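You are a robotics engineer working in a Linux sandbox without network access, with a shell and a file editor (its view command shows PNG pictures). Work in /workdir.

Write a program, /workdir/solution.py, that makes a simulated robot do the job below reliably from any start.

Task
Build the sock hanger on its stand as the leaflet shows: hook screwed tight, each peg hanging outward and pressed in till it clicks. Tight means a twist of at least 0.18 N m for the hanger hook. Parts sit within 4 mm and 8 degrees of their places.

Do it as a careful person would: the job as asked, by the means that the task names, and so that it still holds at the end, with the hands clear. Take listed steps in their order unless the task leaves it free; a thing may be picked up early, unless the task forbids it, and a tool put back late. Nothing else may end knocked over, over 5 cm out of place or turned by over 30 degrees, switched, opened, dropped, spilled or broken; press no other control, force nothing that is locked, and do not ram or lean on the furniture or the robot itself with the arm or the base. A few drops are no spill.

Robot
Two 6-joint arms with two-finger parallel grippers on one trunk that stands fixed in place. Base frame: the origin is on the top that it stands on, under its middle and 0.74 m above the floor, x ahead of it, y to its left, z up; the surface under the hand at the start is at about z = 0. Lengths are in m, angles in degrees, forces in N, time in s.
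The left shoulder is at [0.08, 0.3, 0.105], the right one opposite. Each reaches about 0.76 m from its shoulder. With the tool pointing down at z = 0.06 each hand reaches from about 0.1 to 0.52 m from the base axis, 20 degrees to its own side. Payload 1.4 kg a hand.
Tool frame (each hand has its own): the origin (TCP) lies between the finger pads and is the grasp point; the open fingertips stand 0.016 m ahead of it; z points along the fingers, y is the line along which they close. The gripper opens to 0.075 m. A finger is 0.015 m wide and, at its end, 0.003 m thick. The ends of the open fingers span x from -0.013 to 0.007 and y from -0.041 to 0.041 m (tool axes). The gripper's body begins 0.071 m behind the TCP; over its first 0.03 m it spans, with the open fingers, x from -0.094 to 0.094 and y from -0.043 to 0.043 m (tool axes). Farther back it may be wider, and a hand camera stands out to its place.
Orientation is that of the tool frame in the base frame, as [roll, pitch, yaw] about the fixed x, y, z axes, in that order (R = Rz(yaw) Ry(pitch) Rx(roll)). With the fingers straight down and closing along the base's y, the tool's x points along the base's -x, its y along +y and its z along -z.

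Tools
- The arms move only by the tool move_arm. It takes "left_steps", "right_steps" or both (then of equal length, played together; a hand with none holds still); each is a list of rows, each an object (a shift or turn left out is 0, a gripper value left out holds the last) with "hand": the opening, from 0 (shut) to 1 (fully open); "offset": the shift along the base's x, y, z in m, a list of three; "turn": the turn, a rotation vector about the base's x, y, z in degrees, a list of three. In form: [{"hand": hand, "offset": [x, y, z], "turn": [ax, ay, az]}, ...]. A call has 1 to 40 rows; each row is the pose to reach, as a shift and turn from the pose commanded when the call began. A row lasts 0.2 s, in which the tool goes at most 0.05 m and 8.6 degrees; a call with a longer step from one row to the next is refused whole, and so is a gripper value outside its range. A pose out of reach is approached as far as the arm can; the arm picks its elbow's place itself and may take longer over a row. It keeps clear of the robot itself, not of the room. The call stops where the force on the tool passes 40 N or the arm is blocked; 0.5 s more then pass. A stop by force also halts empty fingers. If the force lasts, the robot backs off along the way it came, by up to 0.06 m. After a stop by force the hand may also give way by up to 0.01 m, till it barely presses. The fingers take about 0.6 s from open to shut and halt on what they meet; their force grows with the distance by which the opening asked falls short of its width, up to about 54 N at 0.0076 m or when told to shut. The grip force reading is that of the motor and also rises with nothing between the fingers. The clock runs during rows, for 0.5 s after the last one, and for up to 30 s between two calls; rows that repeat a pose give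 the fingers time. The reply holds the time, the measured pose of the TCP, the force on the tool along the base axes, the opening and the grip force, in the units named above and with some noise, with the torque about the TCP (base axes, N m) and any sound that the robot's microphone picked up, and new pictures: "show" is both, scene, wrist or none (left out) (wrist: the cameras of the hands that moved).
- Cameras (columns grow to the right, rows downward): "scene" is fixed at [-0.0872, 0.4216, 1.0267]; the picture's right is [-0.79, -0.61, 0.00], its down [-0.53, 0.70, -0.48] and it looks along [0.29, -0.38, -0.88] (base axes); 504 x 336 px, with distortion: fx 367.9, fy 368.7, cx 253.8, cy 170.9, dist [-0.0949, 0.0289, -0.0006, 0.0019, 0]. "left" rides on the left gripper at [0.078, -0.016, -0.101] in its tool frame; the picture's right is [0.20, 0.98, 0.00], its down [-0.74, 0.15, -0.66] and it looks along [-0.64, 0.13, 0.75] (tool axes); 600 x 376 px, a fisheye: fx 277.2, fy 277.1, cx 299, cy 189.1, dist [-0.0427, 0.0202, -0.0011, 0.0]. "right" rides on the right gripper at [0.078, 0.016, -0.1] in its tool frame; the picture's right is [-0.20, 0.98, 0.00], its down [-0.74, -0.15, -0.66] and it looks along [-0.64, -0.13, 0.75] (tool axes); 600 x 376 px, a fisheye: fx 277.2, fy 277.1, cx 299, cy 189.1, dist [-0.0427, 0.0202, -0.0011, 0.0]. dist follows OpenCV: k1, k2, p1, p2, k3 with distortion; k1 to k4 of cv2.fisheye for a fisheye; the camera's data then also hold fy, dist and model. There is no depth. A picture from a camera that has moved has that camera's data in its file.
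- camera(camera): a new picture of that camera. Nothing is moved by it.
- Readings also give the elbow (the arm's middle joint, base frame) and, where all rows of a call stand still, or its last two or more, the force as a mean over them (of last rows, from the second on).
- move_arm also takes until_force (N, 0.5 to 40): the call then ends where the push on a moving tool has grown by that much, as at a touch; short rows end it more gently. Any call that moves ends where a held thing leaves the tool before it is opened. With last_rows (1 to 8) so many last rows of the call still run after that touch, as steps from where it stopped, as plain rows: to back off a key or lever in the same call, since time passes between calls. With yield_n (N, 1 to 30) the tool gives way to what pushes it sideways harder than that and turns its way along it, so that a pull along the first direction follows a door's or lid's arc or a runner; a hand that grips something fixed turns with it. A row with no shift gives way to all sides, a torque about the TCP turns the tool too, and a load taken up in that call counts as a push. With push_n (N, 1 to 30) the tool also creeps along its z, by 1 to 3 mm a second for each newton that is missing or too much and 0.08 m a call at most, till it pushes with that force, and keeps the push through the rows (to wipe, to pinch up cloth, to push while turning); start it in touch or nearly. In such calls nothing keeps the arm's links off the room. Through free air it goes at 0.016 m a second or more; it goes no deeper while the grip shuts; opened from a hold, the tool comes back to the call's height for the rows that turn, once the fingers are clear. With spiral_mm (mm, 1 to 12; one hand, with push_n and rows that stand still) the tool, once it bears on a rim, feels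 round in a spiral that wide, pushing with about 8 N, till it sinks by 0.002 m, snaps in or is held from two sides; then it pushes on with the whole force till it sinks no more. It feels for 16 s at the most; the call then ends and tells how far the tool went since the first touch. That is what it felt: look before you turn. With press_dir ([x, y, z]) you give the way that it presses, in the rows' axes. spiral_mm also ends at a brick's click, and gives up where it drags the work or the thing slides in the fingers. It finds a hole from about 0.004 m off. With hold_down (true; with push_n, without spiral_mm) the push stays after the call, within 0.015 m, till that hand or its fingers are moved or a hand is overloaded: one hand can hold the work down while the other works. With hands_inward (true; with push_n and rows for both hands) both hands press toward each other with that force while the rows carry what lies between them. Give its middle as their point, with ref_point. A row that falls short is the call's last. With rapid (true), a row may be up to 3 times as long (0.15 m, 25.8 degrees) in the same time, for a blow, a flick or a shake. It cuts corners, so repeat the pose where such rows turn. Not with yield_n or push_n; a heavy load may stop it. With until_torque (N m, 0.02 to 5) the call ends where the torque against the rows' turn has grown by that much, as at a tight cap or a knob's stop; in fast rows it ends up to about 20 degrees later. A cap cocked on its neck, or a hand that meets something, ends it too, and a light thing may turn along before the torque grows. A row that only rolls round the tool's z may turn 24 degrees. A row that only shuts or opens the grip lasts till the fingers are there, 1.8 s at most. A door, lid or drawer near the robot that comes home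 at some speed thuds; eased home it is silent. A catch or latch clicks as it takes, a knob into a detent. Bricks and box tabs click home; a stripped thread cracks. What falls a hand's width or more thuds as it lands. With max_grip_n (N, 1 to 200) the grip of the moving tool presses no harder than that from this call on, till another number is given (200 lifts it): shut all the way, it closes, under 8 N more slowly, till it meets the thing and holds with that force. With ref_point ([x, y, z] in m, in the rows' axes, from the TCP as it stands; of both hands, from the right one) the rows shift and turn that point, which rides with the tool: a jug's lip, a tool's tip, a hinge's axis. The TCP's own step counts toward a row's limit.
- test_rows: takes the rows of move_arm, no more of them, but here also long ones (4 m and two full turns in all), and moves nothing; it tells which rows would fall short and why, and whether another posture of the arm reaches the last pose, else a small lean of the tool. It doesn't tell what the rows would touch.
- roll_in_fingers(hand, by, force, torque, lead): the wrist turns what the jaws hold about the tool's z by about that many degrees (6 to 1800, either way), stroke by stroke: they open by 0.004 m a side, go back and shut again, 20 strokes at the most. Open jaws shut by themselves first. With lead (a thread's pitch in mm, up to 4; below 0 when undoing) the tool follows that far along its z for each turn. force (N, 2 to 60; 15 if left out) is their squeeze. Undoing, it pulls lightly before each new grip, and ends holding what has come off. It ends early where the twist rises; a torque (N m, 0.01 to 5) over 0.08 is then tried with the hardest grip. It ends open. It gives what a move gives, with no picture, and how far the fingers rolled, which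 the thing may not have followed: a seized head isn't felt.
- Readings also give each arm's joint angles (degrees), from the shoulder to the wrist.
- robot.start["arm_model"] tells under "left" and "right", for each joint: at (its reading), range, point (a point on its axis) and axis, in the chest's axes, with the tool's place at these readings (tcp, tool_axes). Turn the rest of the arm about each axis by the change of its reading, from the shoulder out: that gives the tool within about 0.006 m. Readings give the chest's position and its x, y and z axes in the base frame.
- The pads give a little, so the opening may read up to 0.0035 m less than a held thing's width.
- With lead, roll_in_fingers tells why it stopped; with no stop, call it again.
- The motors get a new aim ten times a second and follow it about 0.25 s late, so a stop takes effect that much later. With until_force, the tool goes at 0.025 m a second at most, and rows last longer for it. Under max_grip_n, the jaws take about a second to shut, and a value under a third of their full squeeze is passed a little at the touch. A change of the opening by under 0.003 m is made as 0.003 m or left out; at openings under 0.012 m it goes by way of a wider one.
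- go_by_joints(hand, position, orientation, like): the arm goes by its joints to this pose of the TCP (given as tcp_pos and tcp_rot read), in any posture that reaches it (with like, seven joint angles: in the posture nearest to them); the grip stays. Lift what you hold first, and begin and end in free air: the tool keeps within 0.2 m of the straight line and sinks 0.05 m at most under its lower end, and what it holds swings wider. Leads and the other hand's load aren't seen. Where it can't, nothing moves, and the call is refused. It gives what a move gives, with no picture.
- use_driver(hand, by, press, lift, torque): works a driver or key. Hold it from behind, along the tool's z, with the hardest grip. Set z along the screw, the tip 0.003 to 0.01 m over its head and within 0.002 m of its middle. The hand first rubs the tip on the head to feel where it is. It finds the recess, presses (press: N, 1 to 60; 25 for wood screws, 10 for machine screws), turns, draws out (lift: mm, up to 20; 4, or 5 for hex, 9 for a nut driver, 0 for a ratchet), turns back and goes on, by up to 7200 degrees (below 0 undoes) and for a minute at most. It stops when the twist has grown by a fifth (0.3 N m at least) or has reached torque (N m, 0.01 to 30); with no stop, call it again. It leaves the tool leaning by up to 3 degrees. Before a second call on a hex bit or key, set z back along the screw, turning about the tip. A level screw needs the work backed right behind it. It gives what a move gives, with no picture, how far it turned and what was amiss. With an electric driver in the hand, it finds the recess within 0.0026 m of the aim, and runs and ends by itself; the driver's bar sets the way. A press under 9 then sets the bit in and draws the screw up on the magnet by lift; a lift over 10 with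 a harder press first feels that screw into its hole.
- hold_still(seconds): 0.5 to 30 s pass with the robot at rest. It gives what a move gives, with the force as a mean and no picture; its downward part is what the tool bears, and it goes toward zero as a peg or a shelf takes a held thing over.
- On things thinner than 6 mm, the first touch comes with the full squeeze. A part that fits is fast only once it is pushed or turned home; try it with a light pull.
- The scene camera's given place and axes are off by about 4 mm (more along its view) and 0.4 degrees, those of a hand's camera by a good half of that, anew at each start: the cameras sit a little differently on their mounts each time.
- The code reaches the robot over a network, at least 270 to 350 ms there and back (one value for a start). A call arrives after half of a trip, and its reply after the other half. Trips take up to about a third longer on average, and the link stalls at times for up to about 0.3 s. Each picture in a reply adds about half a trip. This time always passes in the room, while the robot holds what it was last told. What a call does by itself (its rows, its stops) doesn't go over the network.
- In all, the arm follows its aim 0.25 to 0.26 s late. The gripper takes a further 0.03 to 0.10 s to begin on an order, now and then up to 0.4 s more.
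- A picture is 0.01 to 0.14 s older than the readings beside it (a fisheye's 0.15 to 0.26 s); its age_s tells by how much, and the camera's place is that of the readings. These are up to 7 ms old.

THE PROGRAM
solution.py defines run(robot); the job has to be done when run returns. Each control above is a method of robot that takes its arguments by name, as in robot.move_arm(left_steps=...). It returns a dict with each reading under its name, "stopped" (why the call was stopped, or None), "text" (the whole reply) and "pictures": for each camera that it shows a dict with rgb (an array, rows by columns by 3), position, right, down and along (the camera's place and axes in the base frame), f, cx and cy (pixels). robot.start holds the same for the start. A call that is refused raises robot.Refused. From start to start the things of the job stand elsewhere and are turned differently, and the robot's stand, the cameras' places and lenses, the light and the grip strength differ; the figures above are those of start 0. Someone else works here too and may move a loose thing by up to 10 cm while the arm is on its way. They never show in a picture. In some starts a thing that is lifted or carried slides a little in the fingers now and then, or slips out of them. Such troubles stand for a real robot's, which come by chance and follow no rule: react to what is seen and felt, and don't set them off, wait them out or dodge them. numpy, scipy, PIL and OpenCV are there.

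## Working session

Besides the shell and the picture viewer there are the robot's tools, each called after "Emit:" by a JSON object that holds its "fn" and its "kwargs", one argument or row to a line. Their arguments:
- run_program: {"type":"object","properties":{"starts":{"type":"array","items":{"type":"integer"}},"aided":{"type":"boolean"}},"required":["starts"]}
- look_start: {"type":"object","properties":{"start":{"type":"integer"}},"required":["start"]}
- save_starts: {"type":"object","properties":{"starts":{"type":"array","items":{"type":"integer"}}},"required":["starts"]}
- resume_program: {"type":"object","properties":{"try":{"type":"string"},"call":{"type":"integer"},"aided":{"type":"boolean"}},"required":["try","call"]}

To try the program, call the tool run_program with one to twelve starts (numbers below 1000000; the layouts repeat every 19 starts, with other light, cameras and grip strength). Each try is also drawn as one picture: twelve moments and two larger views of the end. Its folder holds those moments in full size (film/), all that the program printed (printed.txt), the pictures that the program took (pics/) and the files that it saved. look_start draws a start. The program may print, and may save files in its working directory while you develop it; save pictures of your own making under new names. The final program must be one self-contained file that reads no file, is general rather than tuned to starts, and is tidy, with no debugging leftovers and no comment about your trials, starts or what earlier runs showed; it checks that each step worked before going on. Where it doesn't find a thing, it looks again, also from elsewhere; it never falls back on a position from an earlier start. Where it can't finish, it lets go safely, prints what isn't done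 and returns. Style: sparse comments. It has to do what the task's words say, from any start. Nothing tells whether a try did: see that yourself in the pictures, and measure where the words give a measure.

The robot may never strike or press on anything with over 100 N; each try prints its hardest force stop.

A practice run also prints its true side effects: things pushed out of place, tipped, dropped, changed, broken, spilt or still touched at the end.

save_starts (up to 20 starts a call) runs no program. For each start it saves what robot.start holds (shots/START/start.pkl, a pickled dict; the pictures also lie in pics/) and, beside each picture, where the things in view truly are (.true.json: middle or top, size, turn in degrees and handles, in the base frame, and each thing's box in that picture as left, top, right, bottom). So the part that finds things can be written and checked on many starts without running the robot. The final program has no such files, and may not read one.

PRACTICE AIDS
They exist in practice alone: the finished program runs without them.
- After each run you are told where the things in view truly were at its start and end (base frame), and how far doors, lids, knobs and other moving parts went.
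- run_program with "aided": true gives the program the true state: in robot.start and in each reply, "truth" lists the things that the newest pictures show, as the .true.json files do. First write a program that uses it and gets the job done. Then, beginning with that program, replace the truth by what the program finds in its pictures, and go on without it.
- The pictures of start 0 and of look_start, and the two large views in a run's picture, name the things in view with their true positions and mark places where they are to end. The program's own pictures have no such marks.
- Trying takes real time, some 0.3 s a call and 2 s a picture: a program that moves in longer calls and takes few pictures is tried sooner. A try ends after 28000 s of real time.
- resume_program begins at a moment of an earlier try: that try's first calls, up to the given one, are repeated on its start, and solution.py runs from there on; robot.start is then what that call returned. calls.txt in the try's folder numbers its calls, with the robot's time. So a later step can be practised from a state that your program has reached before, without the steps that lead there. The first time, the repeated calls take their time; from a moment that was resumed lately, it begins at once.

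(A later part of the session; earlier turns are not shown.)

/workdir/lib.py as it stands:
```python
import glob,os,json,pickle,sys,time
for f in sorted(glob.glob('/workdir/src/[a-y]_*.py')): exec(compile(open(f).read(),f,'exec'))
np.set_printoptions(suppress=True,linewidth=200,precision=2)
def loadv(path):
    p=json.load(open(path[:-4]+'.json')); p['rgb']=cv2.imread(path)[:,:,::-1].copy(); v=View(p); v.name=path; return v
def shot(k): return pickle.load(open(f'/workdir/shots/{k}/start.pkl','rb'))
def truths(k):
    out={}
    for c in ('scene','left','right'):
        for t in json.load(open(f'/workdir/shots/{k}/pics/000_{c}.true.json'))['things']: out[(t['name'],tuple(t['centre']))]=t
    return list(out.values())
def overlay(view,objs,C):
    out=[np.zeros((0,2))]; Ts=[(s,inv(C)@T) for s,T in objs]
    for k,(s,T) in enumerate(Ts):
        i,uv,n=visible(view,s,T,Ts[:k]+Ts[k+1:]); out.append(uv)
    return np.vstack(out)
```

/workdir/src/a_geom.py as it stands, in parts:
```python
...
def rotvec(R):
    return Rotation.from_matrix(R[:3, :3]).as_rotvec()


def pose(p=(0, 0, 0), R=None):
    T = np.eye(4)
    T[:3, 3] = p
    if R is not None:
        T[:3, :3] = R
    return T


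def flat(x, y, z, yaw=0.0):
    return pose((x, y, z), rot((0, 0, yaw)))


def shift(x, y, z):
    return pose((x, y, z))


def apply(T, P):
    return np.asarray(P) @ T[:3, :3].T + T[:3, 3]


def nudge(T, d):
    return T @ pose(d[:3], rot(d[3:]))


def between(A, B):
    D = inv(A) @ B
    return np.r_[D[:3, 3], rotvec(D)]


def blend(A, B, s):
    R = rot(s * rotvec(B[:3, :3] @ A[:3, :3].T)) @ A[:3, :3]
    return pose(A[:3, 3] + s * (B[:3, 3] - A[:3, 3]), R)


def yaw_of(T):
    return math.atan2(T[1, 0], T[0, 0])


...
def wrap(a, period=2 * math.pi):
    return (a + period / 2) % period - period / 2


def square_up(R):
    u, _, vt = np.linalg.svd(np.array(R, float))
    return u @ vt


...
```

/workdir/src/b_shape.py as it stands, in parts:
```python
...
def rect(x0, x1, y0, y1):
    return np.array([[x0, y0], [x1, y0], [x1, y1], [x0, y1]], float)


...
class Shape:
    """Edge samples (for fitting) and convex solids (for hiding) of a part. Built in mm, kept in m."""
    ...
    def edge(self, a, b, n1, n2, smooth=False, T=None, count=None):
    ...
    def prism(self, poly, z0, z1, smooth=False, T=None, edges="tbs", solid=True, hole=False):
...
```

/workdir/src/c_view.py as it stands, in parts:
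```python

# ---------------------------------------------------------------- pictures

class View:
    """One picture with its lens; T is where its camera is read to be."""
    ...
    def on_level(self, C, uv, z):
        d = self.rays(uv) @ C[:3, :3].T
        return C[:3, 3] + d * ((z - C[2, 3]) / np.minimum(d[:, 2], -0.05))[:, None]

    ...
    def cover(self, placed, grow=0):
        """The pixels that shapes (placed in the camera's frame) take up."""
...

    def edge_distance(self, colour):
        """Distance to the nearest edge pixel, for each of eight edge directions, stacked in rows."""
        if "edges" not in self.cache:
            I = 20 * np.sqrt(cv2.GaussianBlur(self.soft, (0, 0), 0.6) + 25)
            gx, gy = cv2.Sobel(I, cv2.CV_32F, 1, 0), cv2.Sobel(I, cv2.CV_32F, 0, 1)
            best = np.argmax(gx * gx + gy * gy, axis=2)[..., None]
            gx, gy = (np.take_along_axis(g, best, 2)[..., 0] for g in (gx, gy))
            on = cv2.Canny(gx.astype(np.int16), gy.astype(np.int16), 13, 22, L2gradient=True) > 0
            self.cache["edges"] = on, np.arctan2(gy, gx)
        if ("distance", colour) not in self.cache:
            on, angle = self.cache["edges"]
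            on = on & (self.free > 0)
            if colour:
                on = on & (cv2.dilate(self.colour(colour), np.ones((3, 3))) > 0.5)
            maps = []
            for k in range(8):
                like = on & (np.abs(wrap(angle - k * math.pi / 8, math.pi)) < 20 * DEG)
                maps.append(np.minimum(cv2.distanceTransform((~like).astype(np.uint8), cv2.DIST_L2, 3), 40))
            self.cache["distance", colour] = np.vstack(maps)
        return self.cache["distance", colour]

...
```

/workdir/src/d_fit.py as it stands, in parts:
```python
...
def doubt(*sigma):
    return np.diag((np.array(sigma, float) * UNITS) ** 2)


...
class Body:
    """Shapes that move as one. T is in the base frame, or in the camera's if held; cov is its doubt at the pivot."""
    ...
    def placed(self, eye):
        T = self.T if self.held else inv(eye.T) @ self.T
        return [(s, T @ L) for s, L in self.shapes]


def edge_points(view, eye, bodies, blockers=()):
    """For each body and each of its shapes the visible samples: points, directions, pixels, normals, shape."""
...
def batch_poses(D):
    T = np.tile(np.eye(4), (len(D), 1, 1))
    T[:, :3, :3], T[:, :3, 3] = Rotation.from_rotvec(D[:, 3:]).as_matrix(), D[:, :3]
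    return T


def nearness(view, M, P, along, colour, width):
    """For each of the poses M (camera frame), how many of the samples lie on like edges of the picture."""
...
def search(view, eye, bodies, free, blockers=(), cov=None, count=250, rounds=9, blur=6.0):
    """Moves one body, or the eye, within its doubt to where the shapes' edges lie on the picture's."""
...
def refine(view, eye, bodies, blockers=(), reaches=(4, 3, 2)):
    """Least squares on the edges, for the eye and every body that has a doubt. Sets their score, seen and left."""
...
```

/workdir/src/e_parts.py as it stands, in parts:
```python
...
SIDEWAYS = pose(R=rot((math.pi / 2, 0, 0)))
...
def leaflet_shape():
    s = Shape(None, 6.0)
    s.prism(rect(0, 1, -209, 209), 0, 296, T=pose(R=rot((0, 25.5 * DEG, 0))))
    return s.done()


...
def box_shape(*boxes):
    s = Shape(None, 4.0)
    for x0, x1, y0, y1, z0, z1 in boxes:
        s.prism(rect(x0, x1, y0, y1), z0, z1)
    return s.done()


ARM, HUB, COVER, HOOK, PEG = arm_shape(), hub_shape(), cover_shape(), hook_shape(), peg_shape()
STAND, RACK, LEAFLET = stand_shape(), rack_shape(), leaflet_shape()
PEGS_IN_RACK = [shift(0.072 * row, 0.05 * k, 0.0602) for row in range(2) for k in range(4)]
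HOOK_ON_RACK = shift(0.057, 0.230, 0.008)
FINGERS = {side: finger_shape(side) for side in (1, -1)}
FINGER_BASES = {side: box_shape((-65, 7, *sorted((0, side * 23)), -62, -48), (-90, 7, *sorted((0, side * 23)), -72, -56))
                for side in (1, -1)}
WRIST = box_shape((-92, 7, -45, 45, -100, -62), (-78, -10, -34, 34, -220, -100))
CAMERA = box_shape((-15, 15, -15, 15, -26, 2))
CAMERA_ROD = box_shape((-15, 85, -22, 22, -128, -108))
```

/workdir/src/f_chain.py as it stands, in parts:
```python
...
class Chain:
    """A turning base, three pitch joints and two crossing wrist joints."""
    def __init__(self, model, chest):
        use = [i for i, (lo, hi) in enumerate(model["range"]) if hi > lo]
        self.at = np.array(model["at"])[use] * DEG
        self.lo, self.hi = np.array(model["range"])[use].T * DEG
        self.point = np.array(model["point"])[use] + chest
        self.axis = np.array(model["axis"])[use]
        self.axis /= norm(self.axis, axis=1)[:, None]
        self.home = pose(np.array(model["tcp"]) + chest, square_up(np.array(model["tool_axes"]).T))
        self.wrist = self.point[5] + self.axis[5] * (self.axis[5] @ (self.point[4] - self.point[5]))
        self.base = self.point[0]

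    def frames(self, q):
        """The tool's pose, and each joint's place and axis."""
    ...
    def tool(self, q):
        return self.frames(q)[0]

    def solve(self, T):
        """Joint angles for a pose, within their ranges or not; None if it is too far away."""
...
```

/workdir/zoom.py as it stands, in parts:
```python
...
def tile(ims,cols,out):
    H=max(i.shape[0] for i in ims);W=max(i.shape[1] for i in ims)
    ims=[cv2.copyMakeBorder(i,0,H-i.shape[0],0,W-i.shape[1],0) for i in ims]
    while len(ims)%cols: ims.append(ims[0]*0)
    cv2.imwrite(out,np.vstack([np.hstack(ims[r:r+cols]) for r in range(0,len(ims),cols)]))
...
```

```bash
cd /workdir && python3 - <<'E'
s=open('src/e_parts.py').read()
s=s.replace('''    s = Shape(None, 6.0)
    s.prism(rect(0, 1, -209, 209), 0, 296, T=pose(R=rot((0, 25.5 * DEG, 0))))
''','''    s, lean, front = Shape(None, 8.0), pose(R=rot((0, 28 * DEG, 0))), (-1, 0, 0)
    s.prism(rect(0, 1, -211, 211), 0, 300, T=lean)
    for y in (-102, 0, 102):
        s.edge((0, y, 15), (0, y, 260), front, front, T=lean, count=16)
    s.edge((0, -195, 140), (0, 195, 140), front, front, T=lean, count=24)
    s.prism([[1, 0], [200, 0], [141, 264]], -211, 211, T=SIDEWAYS, edges="")
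''')
s+='''LINK = box_shape((-40, 300, -38, 38, -38, 38))
POST = box_shape((-50, 50, -50, 50, 0, 150), (-40, 40, -105, 105, 0, 8))
MAST = box_shape((-45, 45, -45, 45, 0, 60), (-35, 35, -35, 35, 60, 600))
'''
open('src/e_parts.py','w').write(s)
E
cat > src/g_hand.py <<'E'


# ---------------------------------------------------------------- a hand: where it truly is, and moving it

STROKE = 0.075
PLAY = np.array([0.13, 0.38, 0.40, 0.27, 0.2, 0.2]) * DEG
BASE, JOINT, TOOL, SAG, LASH, LOCAL = (slice(6 * k, 6 * k + 6) for k in range(6))
LOCAL_DOUBT = doubt(0.7, 0.7, 0.7, 0.25, 0.25, 0.25)


class Trouble(Exception):
    """A step went wrong in a way that trying again may mend."""


class Hand:
    """The readings are some millimetres and degrees off; a Kalman filter learns that error from the pictures."""

    def __init__(self, robot, name):
        self.robot, self.name = robot, name
        self.chain = Chain(robot.start["arm_model"][name], np.array(robot.start["chest position"]))
        self.error = np.zeros(36)
        self.cov = block_diag(doubt(8, 8, 5, 1.5, 1.5, 1.5), np.eye(6) * (1.5 * DEG) ** 2, doubt(3, 3, 3, 1, 1, 1),
                              np.diag(np.array([0.01, 0.15, 0.2, 0.7, 0.7, 0.7]) * DEG) ** 2,
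                              np.eye(6) * (0.2 * DEG) ** 2, LOCAL_DOUBT)
        self.lash, self.droop, self.read, self.thing = np.zeros(6), np.zeros(6), None, None
        self.note(robot.start)
        self.sent, self.asked = self.read.copy(), self.opening
        self.mount = inv(self.read) @ View(robot.start["pictures"][name]).T
        self.mount_cov = doubt(2, 2, 3, 0.2, 0.2, 0.2)

    def note(self, reply):
        def get(key):
            return np.array(reply[f"{self.name}_{key}"], float)

        read = pose(get("tcp_pos"), Rotation.from_euler("xyz", get("tcp_rot"), degrees=True).as_matrix())
        q = get("joint angles")[self.chain.use] * DEG
        if self.read is not None:
            self.lash = np.clip(self.lash + (q - self.q) / (0.3 * DEG), -1, 1)
            step = between(self.read, read)
            keep = math.exp(-norm(step[:3]) / 0.15 - norm(step[3:]) / 0.7)
            self.error[LOCAL] *= keep
            self.cov[LOCAL] *= keep
            self.cov[:, LOCAL] *= keep
            self.cov[LOCAL, LOCAL] += (1 - keep ** 2) * LOCAL_DOUBT
        self.read, self.q, self.opening = read, q, float(get("grip_width"))
        self.force, self.torque, self.text = get("force"), get("torque"), reply["text"]

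    def corrected(self, read, q, lash=0.0):
        T, points, axes = self.chain.frames(q)
        weights = np.array([[0, 0.65, 0.65, 0, 0, 0], [0, 0, 0.5, 0.5, 0, 0], [0, 0, 0, 0, 0.7, 0.7]]) * 9.8
        load = np.zeros(6)
        for w, last in zip(weights, (1, 2, 5)):
            arm = w @ points - w.sum() * points[:last + 1]
            load[:last + 1] += axes[:last + 1, 1] * arm[:, 0] - axes[:last + 1, 0] * arm[:, 1]
        e = self.error
        bent = self.chain.tool(q + e[JOINT] + e[SAG] * load + e[LASH] * lash)
        base = nudge(pose(self.chain.base), e[BASE]) @ pose(-self.chain.base)
        return nudge(base @ bent @ inv(T) @ read, e[TOOL] + e[LOCAL]), points, axes, load

    @property
    def T(self):
        return self.corrected(self.read, self.q, self.lash)[0]

    def reach(self, T, rounds=3):
        """The reading and the joint angles at which the tool truly is at T; None, None if too far."""
        read = T @ inv(self.T) @ self.read if rounds > 2 else T
        for _ in range(rounds):
            q = self.chain.solve(read)
            if q is None:
                return None, None
            read = T @ inv(self.corrected(read, q, self.lash if rounds > 2 else 0.0)[0]) @ read
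        return read, self.chain.solve(read)

    def room(self, T):
        rough = self.chain.room(self.chain.solve(T))
        return rough if not -10 * DEG < rough < 14 * DEG else self.chain.room(self.reach(T, 1)[1])

    def eye(self):
        """The camera as a body to fit, with the doubt that the filter has about it."""
        T, points, axes, load = self.corrected(self.read, self.q, self.lash)
        back = block_diag(T[:3, :3].T, T[:3, :3].T)
        J = back @ np.vstack([np.cross(axes, T[:3, 3] - points).T, axes.T])
        base = np.block([[np.eye(3), np.cross(np.eye(3), T[:3, 3] - self.chain.base).T], [np.zeros((3, 3)), np.eye(3)]])
        self.slope = np.hstack([back @ base, J, np.eye(6), J * load, J * self.lash, np.eye(6)])
        cov = self.slope @ self.cov @ self.slope.T + doubt(0.1, 0.1, 0.1, 0.04, 0.04, 0.04)
        return Body([], T @ self.mount, cov, pivot=inv(self.mount))

    def learn(self, eye):
        gain = self.cov @ self.slope.T @ inv(eye.cov)
        self.error = self.error + gain @ eye.off()
        self.cov = self.cov - gain @ (eye.cov - eye.left) @ gain.T

    def fingers(self, opening):
        return [(shapes[side], shift(0, side * opening / 2, 0)) for shapes in (FINGERS, FINGER_BASES) for side in (1, -1)]

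    def shapes(self, T, opening):
        own = self.fingers(opening) + [(WRIST, np.eye(4)), (CAMERA_ROD, np.eye(4)), (CAMERA, self.mount)]
        return [(s, T @ L) for s, L in own]

    def links(self):
        _, points, axes = self.chain.frames(self.q)
        out = self.shapes(self.T, self.opening)
        for a, b in zip(points[1:3], points[2:4]):
            x = (b - a) / norm(b - a)
            out.append((LINK, pose(a, square_up(np.array([x, axes[1], np.cross(x, axes[1])]).T))))
        return out

    def width(self):
        return max(self.opening, self.thing.grasp.width) if self.thing else self.opening

    def view(self, reply):
        view = View(reply["pictures"][self.name])
        own = self.fingers(self.width()) + [(WRIST, np.eye(4))]
        view.free[view.cover([(s, inv(self.mount) @ L) for s, L in own], 3)] = 0
        return view

    def find_fingers(self, reply):
        """Learns the camera's place on the gripper from the empty fingers in a picture."""
        view = View(reply["pictures"][self.name])
        view.free[280:] = 0
        eye = Body([], self.mount, self.mount_cov)
        fingers = [Body(self.fingers(self.opening)[:2], np.eye(4), weight=0.3)]
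        search(view, eye, fingers, eye, count=150, blur=4)
        if refine(view, eye, fingers, reaches=(3, 2)) > 0.4:
            self.error[TOOL] += between(eye.T @ inv(self.mount), np.eye(4))
            self.mount, self.mount_cov = eye.T, eye.left + doubt(0.2, 0.2, 0.3, 0.01, 0.01, 0.01)

    def rows(self, poses, opening=None):
        rows = []
        for T in poses:
            row = {"offset": (T[:3, 3] - self.sent[:3, 3]).tolist(),
                   "turn": (rotvec(T[:3, :3] @ self.sent[:3, :3].T) / DEG).tolist()}
            rows.append(row if opening is None else dict(row, hand=min(1.0, max(0.0, opening / STROKE))))
        return rows

    def send(self, poses, opening=None, picture=False, **options):
        """Commands poses (as readings). Returns the reply; after a stop the command is taken to be the reading."""
        poses = list(poses) + [poses[-1]] * (2 if picture else 0)
        for k in range(0, len(poses), 40):
            part, last = poses[k:k + 40], k + 40 >= len(poses)
            shown = {"show": "wrist"} if picture and last else {}
            reply = self.robot.move_arm(**{f"{self.name}_steps": self.rows(part, opening)}, **shown, **options)
            self.note(reply)
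            self.asked = self.asked if opening is None else opening
            self.sent = part[-1]
            if reply["stopped"] or "push_n" in options or "yield_n" in options:
                self.sent, self.droop = self.read.copy(), np.zeros(6)
                break
        return reply

    def steps(self, goal, step=0.03, turn=7 * DEG, start=None):
        start = self.sent if start is None else start
        d = between(start, goal)
        n = int(max(norm(d[:3]) / step, norm(d[3:]) / turn)) + 1
        return [blend(start, goal, (k + 1) / n) for k in range(n)]

    def leading(self, read, q, origin):
        """The command that should bring the joints to q from the angles origin, against their friction."""
        lead = PLAY * np.clip((q - origin) / (0.2 * DEG), -1, 1) - self.droop
        return self.chain.tool(q + lead) @ inv(self.chain.tool(q)) @ read

    def go(self, T, step=0.02, touching=False, **options):
        """Straight to a true pose."""
        read, q = self.reach(T)
        if self.chain.room(q) < -0.5 * DEG:
            raise Trouble("a place is out of reach")
        reply = self.send(self.steps(self.leading(read, q, self.q), step), **options)
        if not touching and not reply["stopped"]:
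            now = self.chain.solve(self.read)
            if now is not None:
                self.droop += 0.6 * np.clip(now - q, -1.5 * DEG, 1.5 * DEG)
        return reply

    def miss(self, T, point=(0, 0, 0)):
        return apply(self.T, point) - apply(T, point)

    def settle(self, T, within=(0.5, 0.5, 1.0), point=(0, 0, 0), tries=7, **options):
        """Goes on correcting till a point that rides with the tool is within so many millimetres."""
        for _ in range(tries):
            if norm(self.miss(T, point) / within) < MM and norm(between(self.T, T)[3:]) < 0.8 * DEG:
                return True
            self.go(T, **options)
        return False

    def grip(self, opening, **options):
        return self.send([self.sent] * 2, opening, **options)
E
python3 - <<'E'
s=open('/workdir/src/f_chain.py').read()
s=s.replace('        use = [i for','        self.use = use = [i for')
open('/workdir/src/f_chain.py','w').write(s)
E
cat > src/h_kinds.py <<'E'


# ---------------------------------------------------------------- kinds of part, and ways to hold them

class Grasp:
    """The tool's pose in a part's frame, from where the fingertips end (mm) and how the tool points (degrees)."""

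    def __init__(self, tip, heading, tilt, width, cost=0.0, spare=7, frame=np.eye(4)):
        R = aim(heading * DEG, tilt * DEG)
        low = (6 if tilt >= 0 else -6) * R[2, 0]
        self.T = frame @ pose((np.array(tip) - R @ (1, 0, 15.5) - low * UP) * MM, R)
        self.width, self.open, self.cost = width * MM, (width + 2 * spare) * MM, cost
        self.name = (tuple(tip), heading, tilt)


class Kind:
    def __init__(self, name, shape, count, grasps, period=2 * math.pi):
        self.name, self.shape, self.count, self.period = name, shape, count, period
        self.grasps = sorted(grasps, key=lambda g: g.cost)
        self.rests = [pose((0, 0, -shape.box[0][2]))]


def lean_cost(tilt, best):
    return abs(tilt - best) / 20 + max(0, -tilt) / 20


ARMS = Kind("arm", ARM, 8, [
    Grasp((x, 0, 2), heading, tilt, 11.7, lean_cost(tilt, 20) + abs(x - 38) / 15 + heading / 400)
    for x in (38, 26, 56) for heading in (0, 180) for tilt in range(-20, 46, 10)])
HUBS = Kind("hub", HUB, 1, [
    Grasp((0, 0, 33.5), heading, tilt, 14.1, lean_cost(tilt, 25), 10)
    for heading in range(0, 360, 15) for tilt in range(5, 46, 10)], 45 * DEG)
COVERS = Kind("cover", COVER, 1, [
    Grasp((0, 0, 5.5), heading, tilt, 27.4, lean_cost(tilt, 25), 10)
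    for heading in range(0, 360, 15) for tilt in range(5, 46, 10)], 0.0)
HOOKS = Kind("hook", HOOK, 1, [
    Grasp((ahead * math.sin(tilt * DEG) * 12, 0, 68), heading, tilt, 6.4, lean_cost(tilt, 30), 12)
    for heading, ahead in ((0, 1), (180, -1)) for tilt in range(10, 51, 10)])
PEGS = Kind("peg", PEG, 8, [
    Grasp(tip, heading, tilt, width, cost + lean_cost(tilt, 15), 6)
    for tip, headings, width, cost in (((3, 0, 1.5), (0, 180), 11.7, 0.0), ((17, 0, 1.5), (0, 180), 11.7, 0.5),
                                       ((21, 0, 8.5), (90, 270), 19.7, 1.0))
    for heading in headings for tilt in range(-25, 51, 10)])
KINDS = (HUBS, COVERS, ARMS, HOOKS, PEGS)
E
cat > src/i_world.py <<'E'


# ---------------------------------------------------------------- what stands where

ON_TABLE = doubt(8, 8, 0.15, 0.1, 0.1, 10)


class Thing:
    """A part. While it is held, T is its pose in the tool's frame."""

    def __init__(self, kind, T, rough=True):
        self.kind, self.shape, self.T, self.rough = kind, kind.shape, T, rough
        self.built, self.grasp, self.hand = False, None, None

    def body(self, cov=None):
        """For fitting; the doubt is along upright axes through its middle."""
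        pivot = inv(self.T) @ flat(*apply(self.T, self.shape.middle), yaw_of(self.T))
        return Body(self.shape, self.T, cov, pivot=pivot)


class World:
    def __init__(self, hands):
        self.hands, self.things = hands, []
        self.stand = self.leaflet = self.rack = None

    def of(self, kind, built=None):
        return [t for t in self.things if t.kind is kind and built in (None, t.built)]

    def missing(self):
        return [k for k in KINDS if len(self.of(k)) < k.count]

    def fixtures(self):
        return [(s, T) for s, T in ((STAND, self.stand), (LEAFLET, self.leaflet), (RACK, self.rack)) if T is not None]

    def standing(self, but=()):
        return self.fixtures() + [(t.shape, t.T) for t in self.things if t.hand is None and t not in but]

    def blockers(self, but=()):
        return [Body(s, T) for s, T in self.standing(but)]

    def scene_view(self, reply):
        view = View(reply["pictures"]["scene"])
        robot = [(s, inv(view.T) @ T) for h in self.hands for s, T in h.links()]
        view.free[view.cover(robot, 1)] = 0
        return view

    def scan(self, view, eye, shapes, places, yaws, cov, tries=4, blockers=()):
        """The best fit of something that stands on the table at one of many places."""
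        body = Body(shapes, flat(*places.mean(0), 0, yaws[0]))
        found = []
        for yaw in yaws:
            P = np.vstack([apply(flat(0, 0, 0, yaw) @ L, s.P[s.N1[:, 2] + s.N2[:, 2] > 0.3]) for s, L in body.shapes])
            along = np.vstack([s.along[s.N1[:, 2] + s.N2[:, 2] > 0.3] @ (flat(0, 0, 0, yaw) @ L)[:3, :3].T for s, L in body.shapes])
            stride = 1 + len(P) // 90
            grid = np.c_[places, np.zeros((len(places), 4))]
            gain = nearness(view, inv(eye.T) @ batch_poses(grid), P[::stride], along[::stride], None, 2.0) * stride / len(P)
            for _ in range(tries):
                k = np.argmax(gain)
                found.append((gain[k], flat(*places[k], 0, yaw)))
                gain[norm(places - places[k], axis=1) < 0.02] = 0
        best = None
        for _, T in sorted(found, key=lambda f: -f[0])[:2 * tries]:
            body = Body(shapes, T, cov)
            value = search(view, eye, [body], body, blockers, count=60, rounds=5, blur=3)
            if best is None or value > best[0]:
                best = value, body
        body = best[1]
        body.prior = body.T.copy()
        refine(view, eye, [body], blockers)
        return body

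    def find_fixtures(self, view, eye):
        def grid(x0, x1, y0, y1, step=0.007):
            return np.mgrid[x0:x1:step, y0:y1:step].reshape(2, -1).T

        if self.stand is None:
            body = self.scan(view, eye, STAND, grid(0.2, 0.62, -0.45, 0.5), np.array([0, 30, -30]) * DEG, doubt(6, 6, 0.1, 0.01, 0.01, 12))
            if body.score < 0.55:
                return
            self.stand = flat(*body.T[:2, 3], 0, wrap(yaw_of(body.T), 90 * DEG))
        x, y = self.stand[:2, 3]
        if self.leaflet is None:
            body = self.scan(view, eye, LEAFLET, grid(x + 0.08, x + 0.3, y - 0.25, y + 0.25, 0.005), np.arange(-15, 16, 2) * DEG,
                             doubt(4, 4, 0.1, 0.01, 0.01, 1.5), blockers=self.blockers())
            if body.score < 0.4:
                return
            self.leaflet = flat(*body.T[:2, 3], 0, yaw_of(body.T))
        if self.rack is None:
            self.find_rack(view, eye)

    def blobs(self, view, eye, colour):
        """Patches of a colour that nothing known accounts for."""
        known = [(s, inv(eye.T) @ T) for s, T in self.standing() if s.colour == colour or s is LEAFLET]
        known += [(t.shape, inv(eye.T) @ t.hand.T @ t.T) for t in self.things if t.hand]
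        return (view.colour(colour) > 0.5) & (view.free > 0) & ~view.cover(known, 2)

    def find_rack(self, view, eye):
        v, u = np.nonzero(self.blobs(view, eye, "yellow"))
        spots = view.on_level(eye.T, np.c_[u, v], 0.055)[:, :2] if len(u) > 60 else np.zeros((0, 2))
        spots = spots[on_table(spots)]
        if len(spots) < 60:
            return
        shapes = [(RACK, np.eye(4)), (HOOK, HOOK_ON_RACK)] + [(PEG, L) for L in PEGS_IN_RACK]
        middle = pose((0.05, 0.075, 0))
        best = None
        for yaw in np.arange(0, 360, 15) * DEG:
            body = Body(shapes, flat(*np.median(spots, 0), 0, yaw) @ inv(middle), doubt(20, 30, 0.1, 0.01, 0.01, 7), pivot=middle)
            value = search(view, eye, [body], body, count=80, rounds=3, blur=3)
            if best is None or value > best[0]:
                best = value, body
        body = best[1]
        body.prior = body.T.copy()
        search(view, eye, [body], body, cov=doubt(6, 25, 0.1, 0.01, 0.01, 3), blur=3)
        if refine(view, eye, [body]) > 0.35:
            self.rack = flat(*body.T[:2, 3], 0, yaw_of(body.T))
            self.things += [Thing(PEGS, self.rack @ L) for L in PEGS_IN_RACK] + [Thing(HOOKS, self.rack @ HOOK_ON_RACK)]

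    def judge(self, view, eye, body, blob, blockers):
        """How well a fitted body explains a patch of colour and the edges in it."""
        own = view.cover(body.placed(eye)) & (view.free > 0)
        drawn = np.ones(blob.shape, np.uint8)
        for part in edge_points(view, eye, [body], blockers)[0]:
            u, v = np.rint(part[2]).astype(int).T
            drawn[v, u] = 0
        near = cv2.distanceTransform(drawn, cv2.DIST_L2, 3)
        edges = view.edge_pixels() & (cv2.dilate(blob.astype(np.uint8), np.ones((3, 3))) > 0) & (view.free > 0)
        explained = np.mean(near[edges] < 2.5) if edges.any() else 0.0
        return (body.score * explained * (own & blob).sum() / max(1, (own | blob).sum())) ** (1 / 3)

    def identify(self, view, eye, blob, kinds):
        v, u = np.nonzero(blob)
        blockers, trials = self.blockers(), []
        for kind in kinds:
            for rest in kind.rests:
                middle = apply(rest, kind.shape.middle)
                spots = view.on_level(eye.T, np.c_[u, v], middle[2])[:, :2]
                centre = spots.mean(0)
                pixel = norm(np.r_[centre, 0] - eye.T[:3, 3]) / view.f[0]
                size = norm(spots - centre, axis=1).max()
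                if not on_table(centre[None])[0] or not 0.3 < size / kind.shape.radius < 1.8:
                    continue
                period = kind.period if rest is kind.rests[0] else 2 * math.pi
                for yaw in np.arange(0, period + 1e-6, 15 * DEG)[:24]:
                    thing = Thing(kind, flat(*centre, 0, yaw) @ shift(-middle[0], -middle[1], 0) @ rest)
                    body = thing.body(ON_TABLE)
                    value = search(view, eye, [body], body, count=40, rounds=3, blur=max(2.0, 0.004 / pixel))
                    trials.append((value, thing, body))
        best = 0.0, None
        for kind in kinds:
            for _, thing, body in sorted((t for t in trials if t[1].kind is kind), key=lambda t: -t[0])[:4]:
                body.prior = body.T.copy()
                search(view, eye, [body], body, blockers, doubt(3, 3, 0.15, 0.1, 0.1, 4), count=60, rounds=5, blur=3)
                refine(view, eye, [body], blockers, reaches=(3, 2))
                value = self.judge(view, eye, body, blob, blockers)
                if value > best[0]:
                    thing.T = body.T
                    best = value, thing
        return best

    def discover(self, view, eye):
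        """Adds the missing parts that show in a picture."""
        still = Body([], eye.T)
        for colour in ("blue", "teal"):
            n, labels, stats, _ = cv2.connectedComponentsWithStats(self.blobs(view, still, colour).astype(np.uint8))
            for k in sorted(range(1, n), key=lambda k: -stats[k, 4]):
                kinds = [kind for kind in self.missing() if kind.shape.colour == colour]
                if kinds and stats[k, 4] >= 25:
                    value, thing = self.identify(view, still, labels == k, kinds)
                    if value > 0.5:
                        thing.value = value
                        self.things.append(thing)


def on_table(spots):
    return (spots[:, 0] > 0.0) & (spots[:, 0] < 0.75) & (np.abs(spots[:, 1]) < 0.8)
E
python3 - <<'E'
s=open('/workdir/src/c_view.py').read()
s=s.replace('''    def edge_distance(self, colour):
        """Distance to the nearest edge pixel, for each of eight edge directions, stacked in rows."""
        if "edges" not in self.cache:''','''    def edge_pixels(self):
        if "edges" not in self.cache:''')
s=s.replace('''        if ("distance", colour) not in self.cache:
            on, angle = self.cache["edges"]
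            on = on & (self.free > 0)
''','''        return self.cache["edges"][0]

    def edge_distance(self, colour):
        """Distance to the nearest edge pixel, for each of eight edge directions, stacked in rows."""
        if ("distance", colour) not in self.cache:
            on, angle = self.edge_pixels() & (self.free > 0), self.cache["edges"][1]
''')
open('/workdir/src/c_view.py','w').write(s)
E
cat > t14.py <<'E'
from lib import *
from zoom import zoom,tile
class R: pass
NAME={'arm':'hanger arm','peg':'sock peg','hub':'hanger hub','cover':'hub cover','hook':'hanger hook'}
ims=[]; OUT={}
for k in range(19):
    t=time.time(); r=R(); r.start=shot(k); H=[Hand(r,h) for h in HANDS]; w=World(H)
    v=w.scene_view(r.start); eye=Body([],v.T)
    w.find_fixtures(v,eye); t1=time.time()-t
    w.discover(v,eye)
    tr=truths(k); out=[]
    for th in w.things:
        c=apply(th.T,th.shape.middle); x=min((x for x in tr if x['name']==NAME[th.kind.name]),key=lambda x:norm(c[:2]-x['centre'][:2]))
        if th.kind is not PEGS: out.append('%s %.0f/%.0f/%.2f'%(th.kind.name[0:2],norm(c[:2]-x['centre'][:2])*1000,wrap(yaw_of(th.T)-x['yaw']*DEG,th.kind.period or 1e-3)/DEG,getattr(th,'value',0)))
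    print(k,None if w.leaflet is None else ((w.leaflet[:2,3]-w.stand[:2,3])*1000).round(),out,round(t1,1),round(time.time()-t,1))
    OUT[k]=(w.stand,w.leaflet)
    im=v.rgb[:,:,::-1].copy(); im[v.free==0]//=2
    for u in overlay(v,w.standing(),v.T): im[int(u[1]+.5),int(u[0]+.5)]=(0,0,255)
    ims.append(im[:300])
tile(ims,4,'v/a.png'); pickle.dump(OUT,open('fix.pkl','wb'))
E
python3 t14.py
```

```text
0 [189. -29.] ['ho 4/0/0.00', 'co 4/0/0.90', 'ar 9/-0/0.82', 'ar 4/179/0.84', 'ar 6/-0/0.90', 'ar 7/-1/0.91', 'ar 3/3/0.85', 'ar 6/174/0.77', 'ar 4/-180/0.80', 'ar 21/18/0.53'] 2.9 5.1
1 [131.  55.] ['ho 11/-0/0.00', 'ar 17/-179/0.81', 'ar 16/-1/0.82', 'ar 19/176/0.76', 'ar 18/3/0.82', 'ar 16/-1/0.88', 'ar 16/-1/0.89', 'ar 17/1/0.78', 'ar 16/1/0.70'] 2.4 4.2
2 [182. -40.] ['ho 8/0/0.00', 'hu 10/-0/0.88', 'co 10/0/0.93', 'ar 9/0/0.83', 'ar 10/-1/0.83', 'ar 10/0/0.88', 'ar 10/-1/0.82', 'ar 16/176/0.69', 'ar 9/-1/0.87', 'ar 7/-177/0.58'] 2.6 4.8
3 [168.  62.] ['ho 2/-0/0.00', 'ar 3/0/0.84', 'ar 2/0/0.83', 'ar 3/-1/0.83', 'ar 3/179/0.88', 'ar 3/179/0.86', 'ar 7/174/0.80', 'ar 3/180/0.84'] 2.5 4.2
4 [173.  63.] ['ho 8/0/0.00', 'hu 9/0/0.84', 'ar 11/-0/0.82', 'ar 9/0/0.80', 'ar 13/-0/0.85', 'ar 12/-1/0.70', 'ar 17/-178/0.53'] 2.5 4.0
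5 [133.  80.] ['ho 11/-0/0.00', 'hu 12/2/0.84', 'co 14/0/0.66', 'ar 9/0/0.85', 'ar 9/-0/0.85', 'ar 9/0/0.82', 'ar 9/-1/0.83', 'ar 10/176/0.84', 'ar 8/-177/0.81'] 2.5 4.4
6 [174.  43.] ['ho 6/-1/0.00', 'ar 4/-0/0.86', 'ar 6/-179/0.89', 'ar 2/179/0.87', 'ar 8/-2/0.90', 'ar 4/-0/0.91', 'ar 5/179/0.85'] 2.8 4.2
7 [124.  24.] ['ho 17/-0/0.00', 'co 128/0/0.91', 'ar 15/-178/0.78', 'ar 13/179/0.84', 'ar 13/-176/0.78', 'ar 11/-0/0.80', 'ar 15/-177/0.80', 'ar 14/-7/0.75'] 2.7 4.4
8 [154.  49.] ['ho 4/0/0.00', 'co 3/0/0.91', 'ar 2/1/0.87', 'ar 1/-0/0.87', 'ar 2/1/0.85', 'ar 18/180/0.70', 'ar 4/177/0.81', 'ar 39/-98/0.70'] 2.6 4.3
9 [112. -43.] ['ho 4/0/0.00', 'ar 3/-2/0.83', 'ar 4/-0/0.78', 'ar 7/178/0.86', 'ar 4/177/0.82', 'ar 2/4/0.82', 'ar 6/-5/0.73'] 2.5 3.9
10 [ 131. -112.] ['ho 11/-0/0.00', 'co 13/0/0.90', 'ar 8/-0/0.85', 'ar 10/0/0.86', 'ar 8/-0/0.83', 'ar 11/0/0.85', 'ar 10/178/0.89'] 2.6 4.1
11 [148. -43.] ['ho 4/0/0.00', 'co 6/0/0.93', 'ar 4/-0/0.88', 'ar 3/1/0.90', 'ar 5/0/0.89', 'ar 3/179/0.90'] 2.2 3.3
12 [156.  86.] ['ho 11/1/0.00', 'hu 11/-1/0.79', 'co 11/0/0.90', 'ar 12/180/0.80', 'ar 14/177/0.88'] 2.2 2.8
13 [163.  21.] ['ho 9/-0/0.00', 'hu 9/-0/0.82', 'co 11/0/0.92', 'ar 9/-2/0.83', 'ar 11/-2/0.83', 'ar 10/1/0.82', 'ar 14/-2/0.80', 'ar 39/55/0.51'] 2.1 3.4
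14 [142.  63.] ['ho 5/1/0.00', 'hu 2/0/0.83', 'co 4/-0/0.92', 'ar 1/-1/0.84', 'ar 1/1/0.84', 'ar 2/-1/0.81', 'ar 8/-0/0.79', 'ar 4/1/0.78', 'ar 3/0/0.87', 'ar 2/0/0.78', 'ar 1/-2/0.84'] 2.3 4.6
15 [151.  85.] ['ho 9/-0/0.00', 'co 9/-0/0.90', 'ar 12/0/0.84', 'ar 14/1/0.86', 'ar 15/0/0.83', 'ar 15/1/0.81'] 2.2 3.4
16 [156.  22.] ['ho 3/-1/0.00', 'co 4/0/0.82', 'ar 6/-0/0.89', 'ar 8/-1/0.86', 'ar 2/0/0.86', 'ar 8/-1/0.88'] 2.3 3.6
17 [174.  42.] ['ho 2/-0/0.00', 'co 156/-0/0.86', 'ar 4/-1/0.80', 'ar 2/2/0.81', 'ar 7/179/0.84', 'ar 4/1/0.85', 'ar 2/180/0.90', 'ar 3/0/0.74', 'ar 5/-178/0.87', 'ar 4/-1/0.79'] 2.6 4.9
18 [113.  41.] ['ho 4/0/0.00', 'co 5/-0/0.90', 'ar 4/-1/0.84', 'ar 3/0/0.87', 'ar 3/-1/0.86', 'ar 2/-1/0.87', 'ar 3/-0/0.82', 'ar 3/-1/0.87', 'ar 18/-180/0.90'] 2.7 4.7
```

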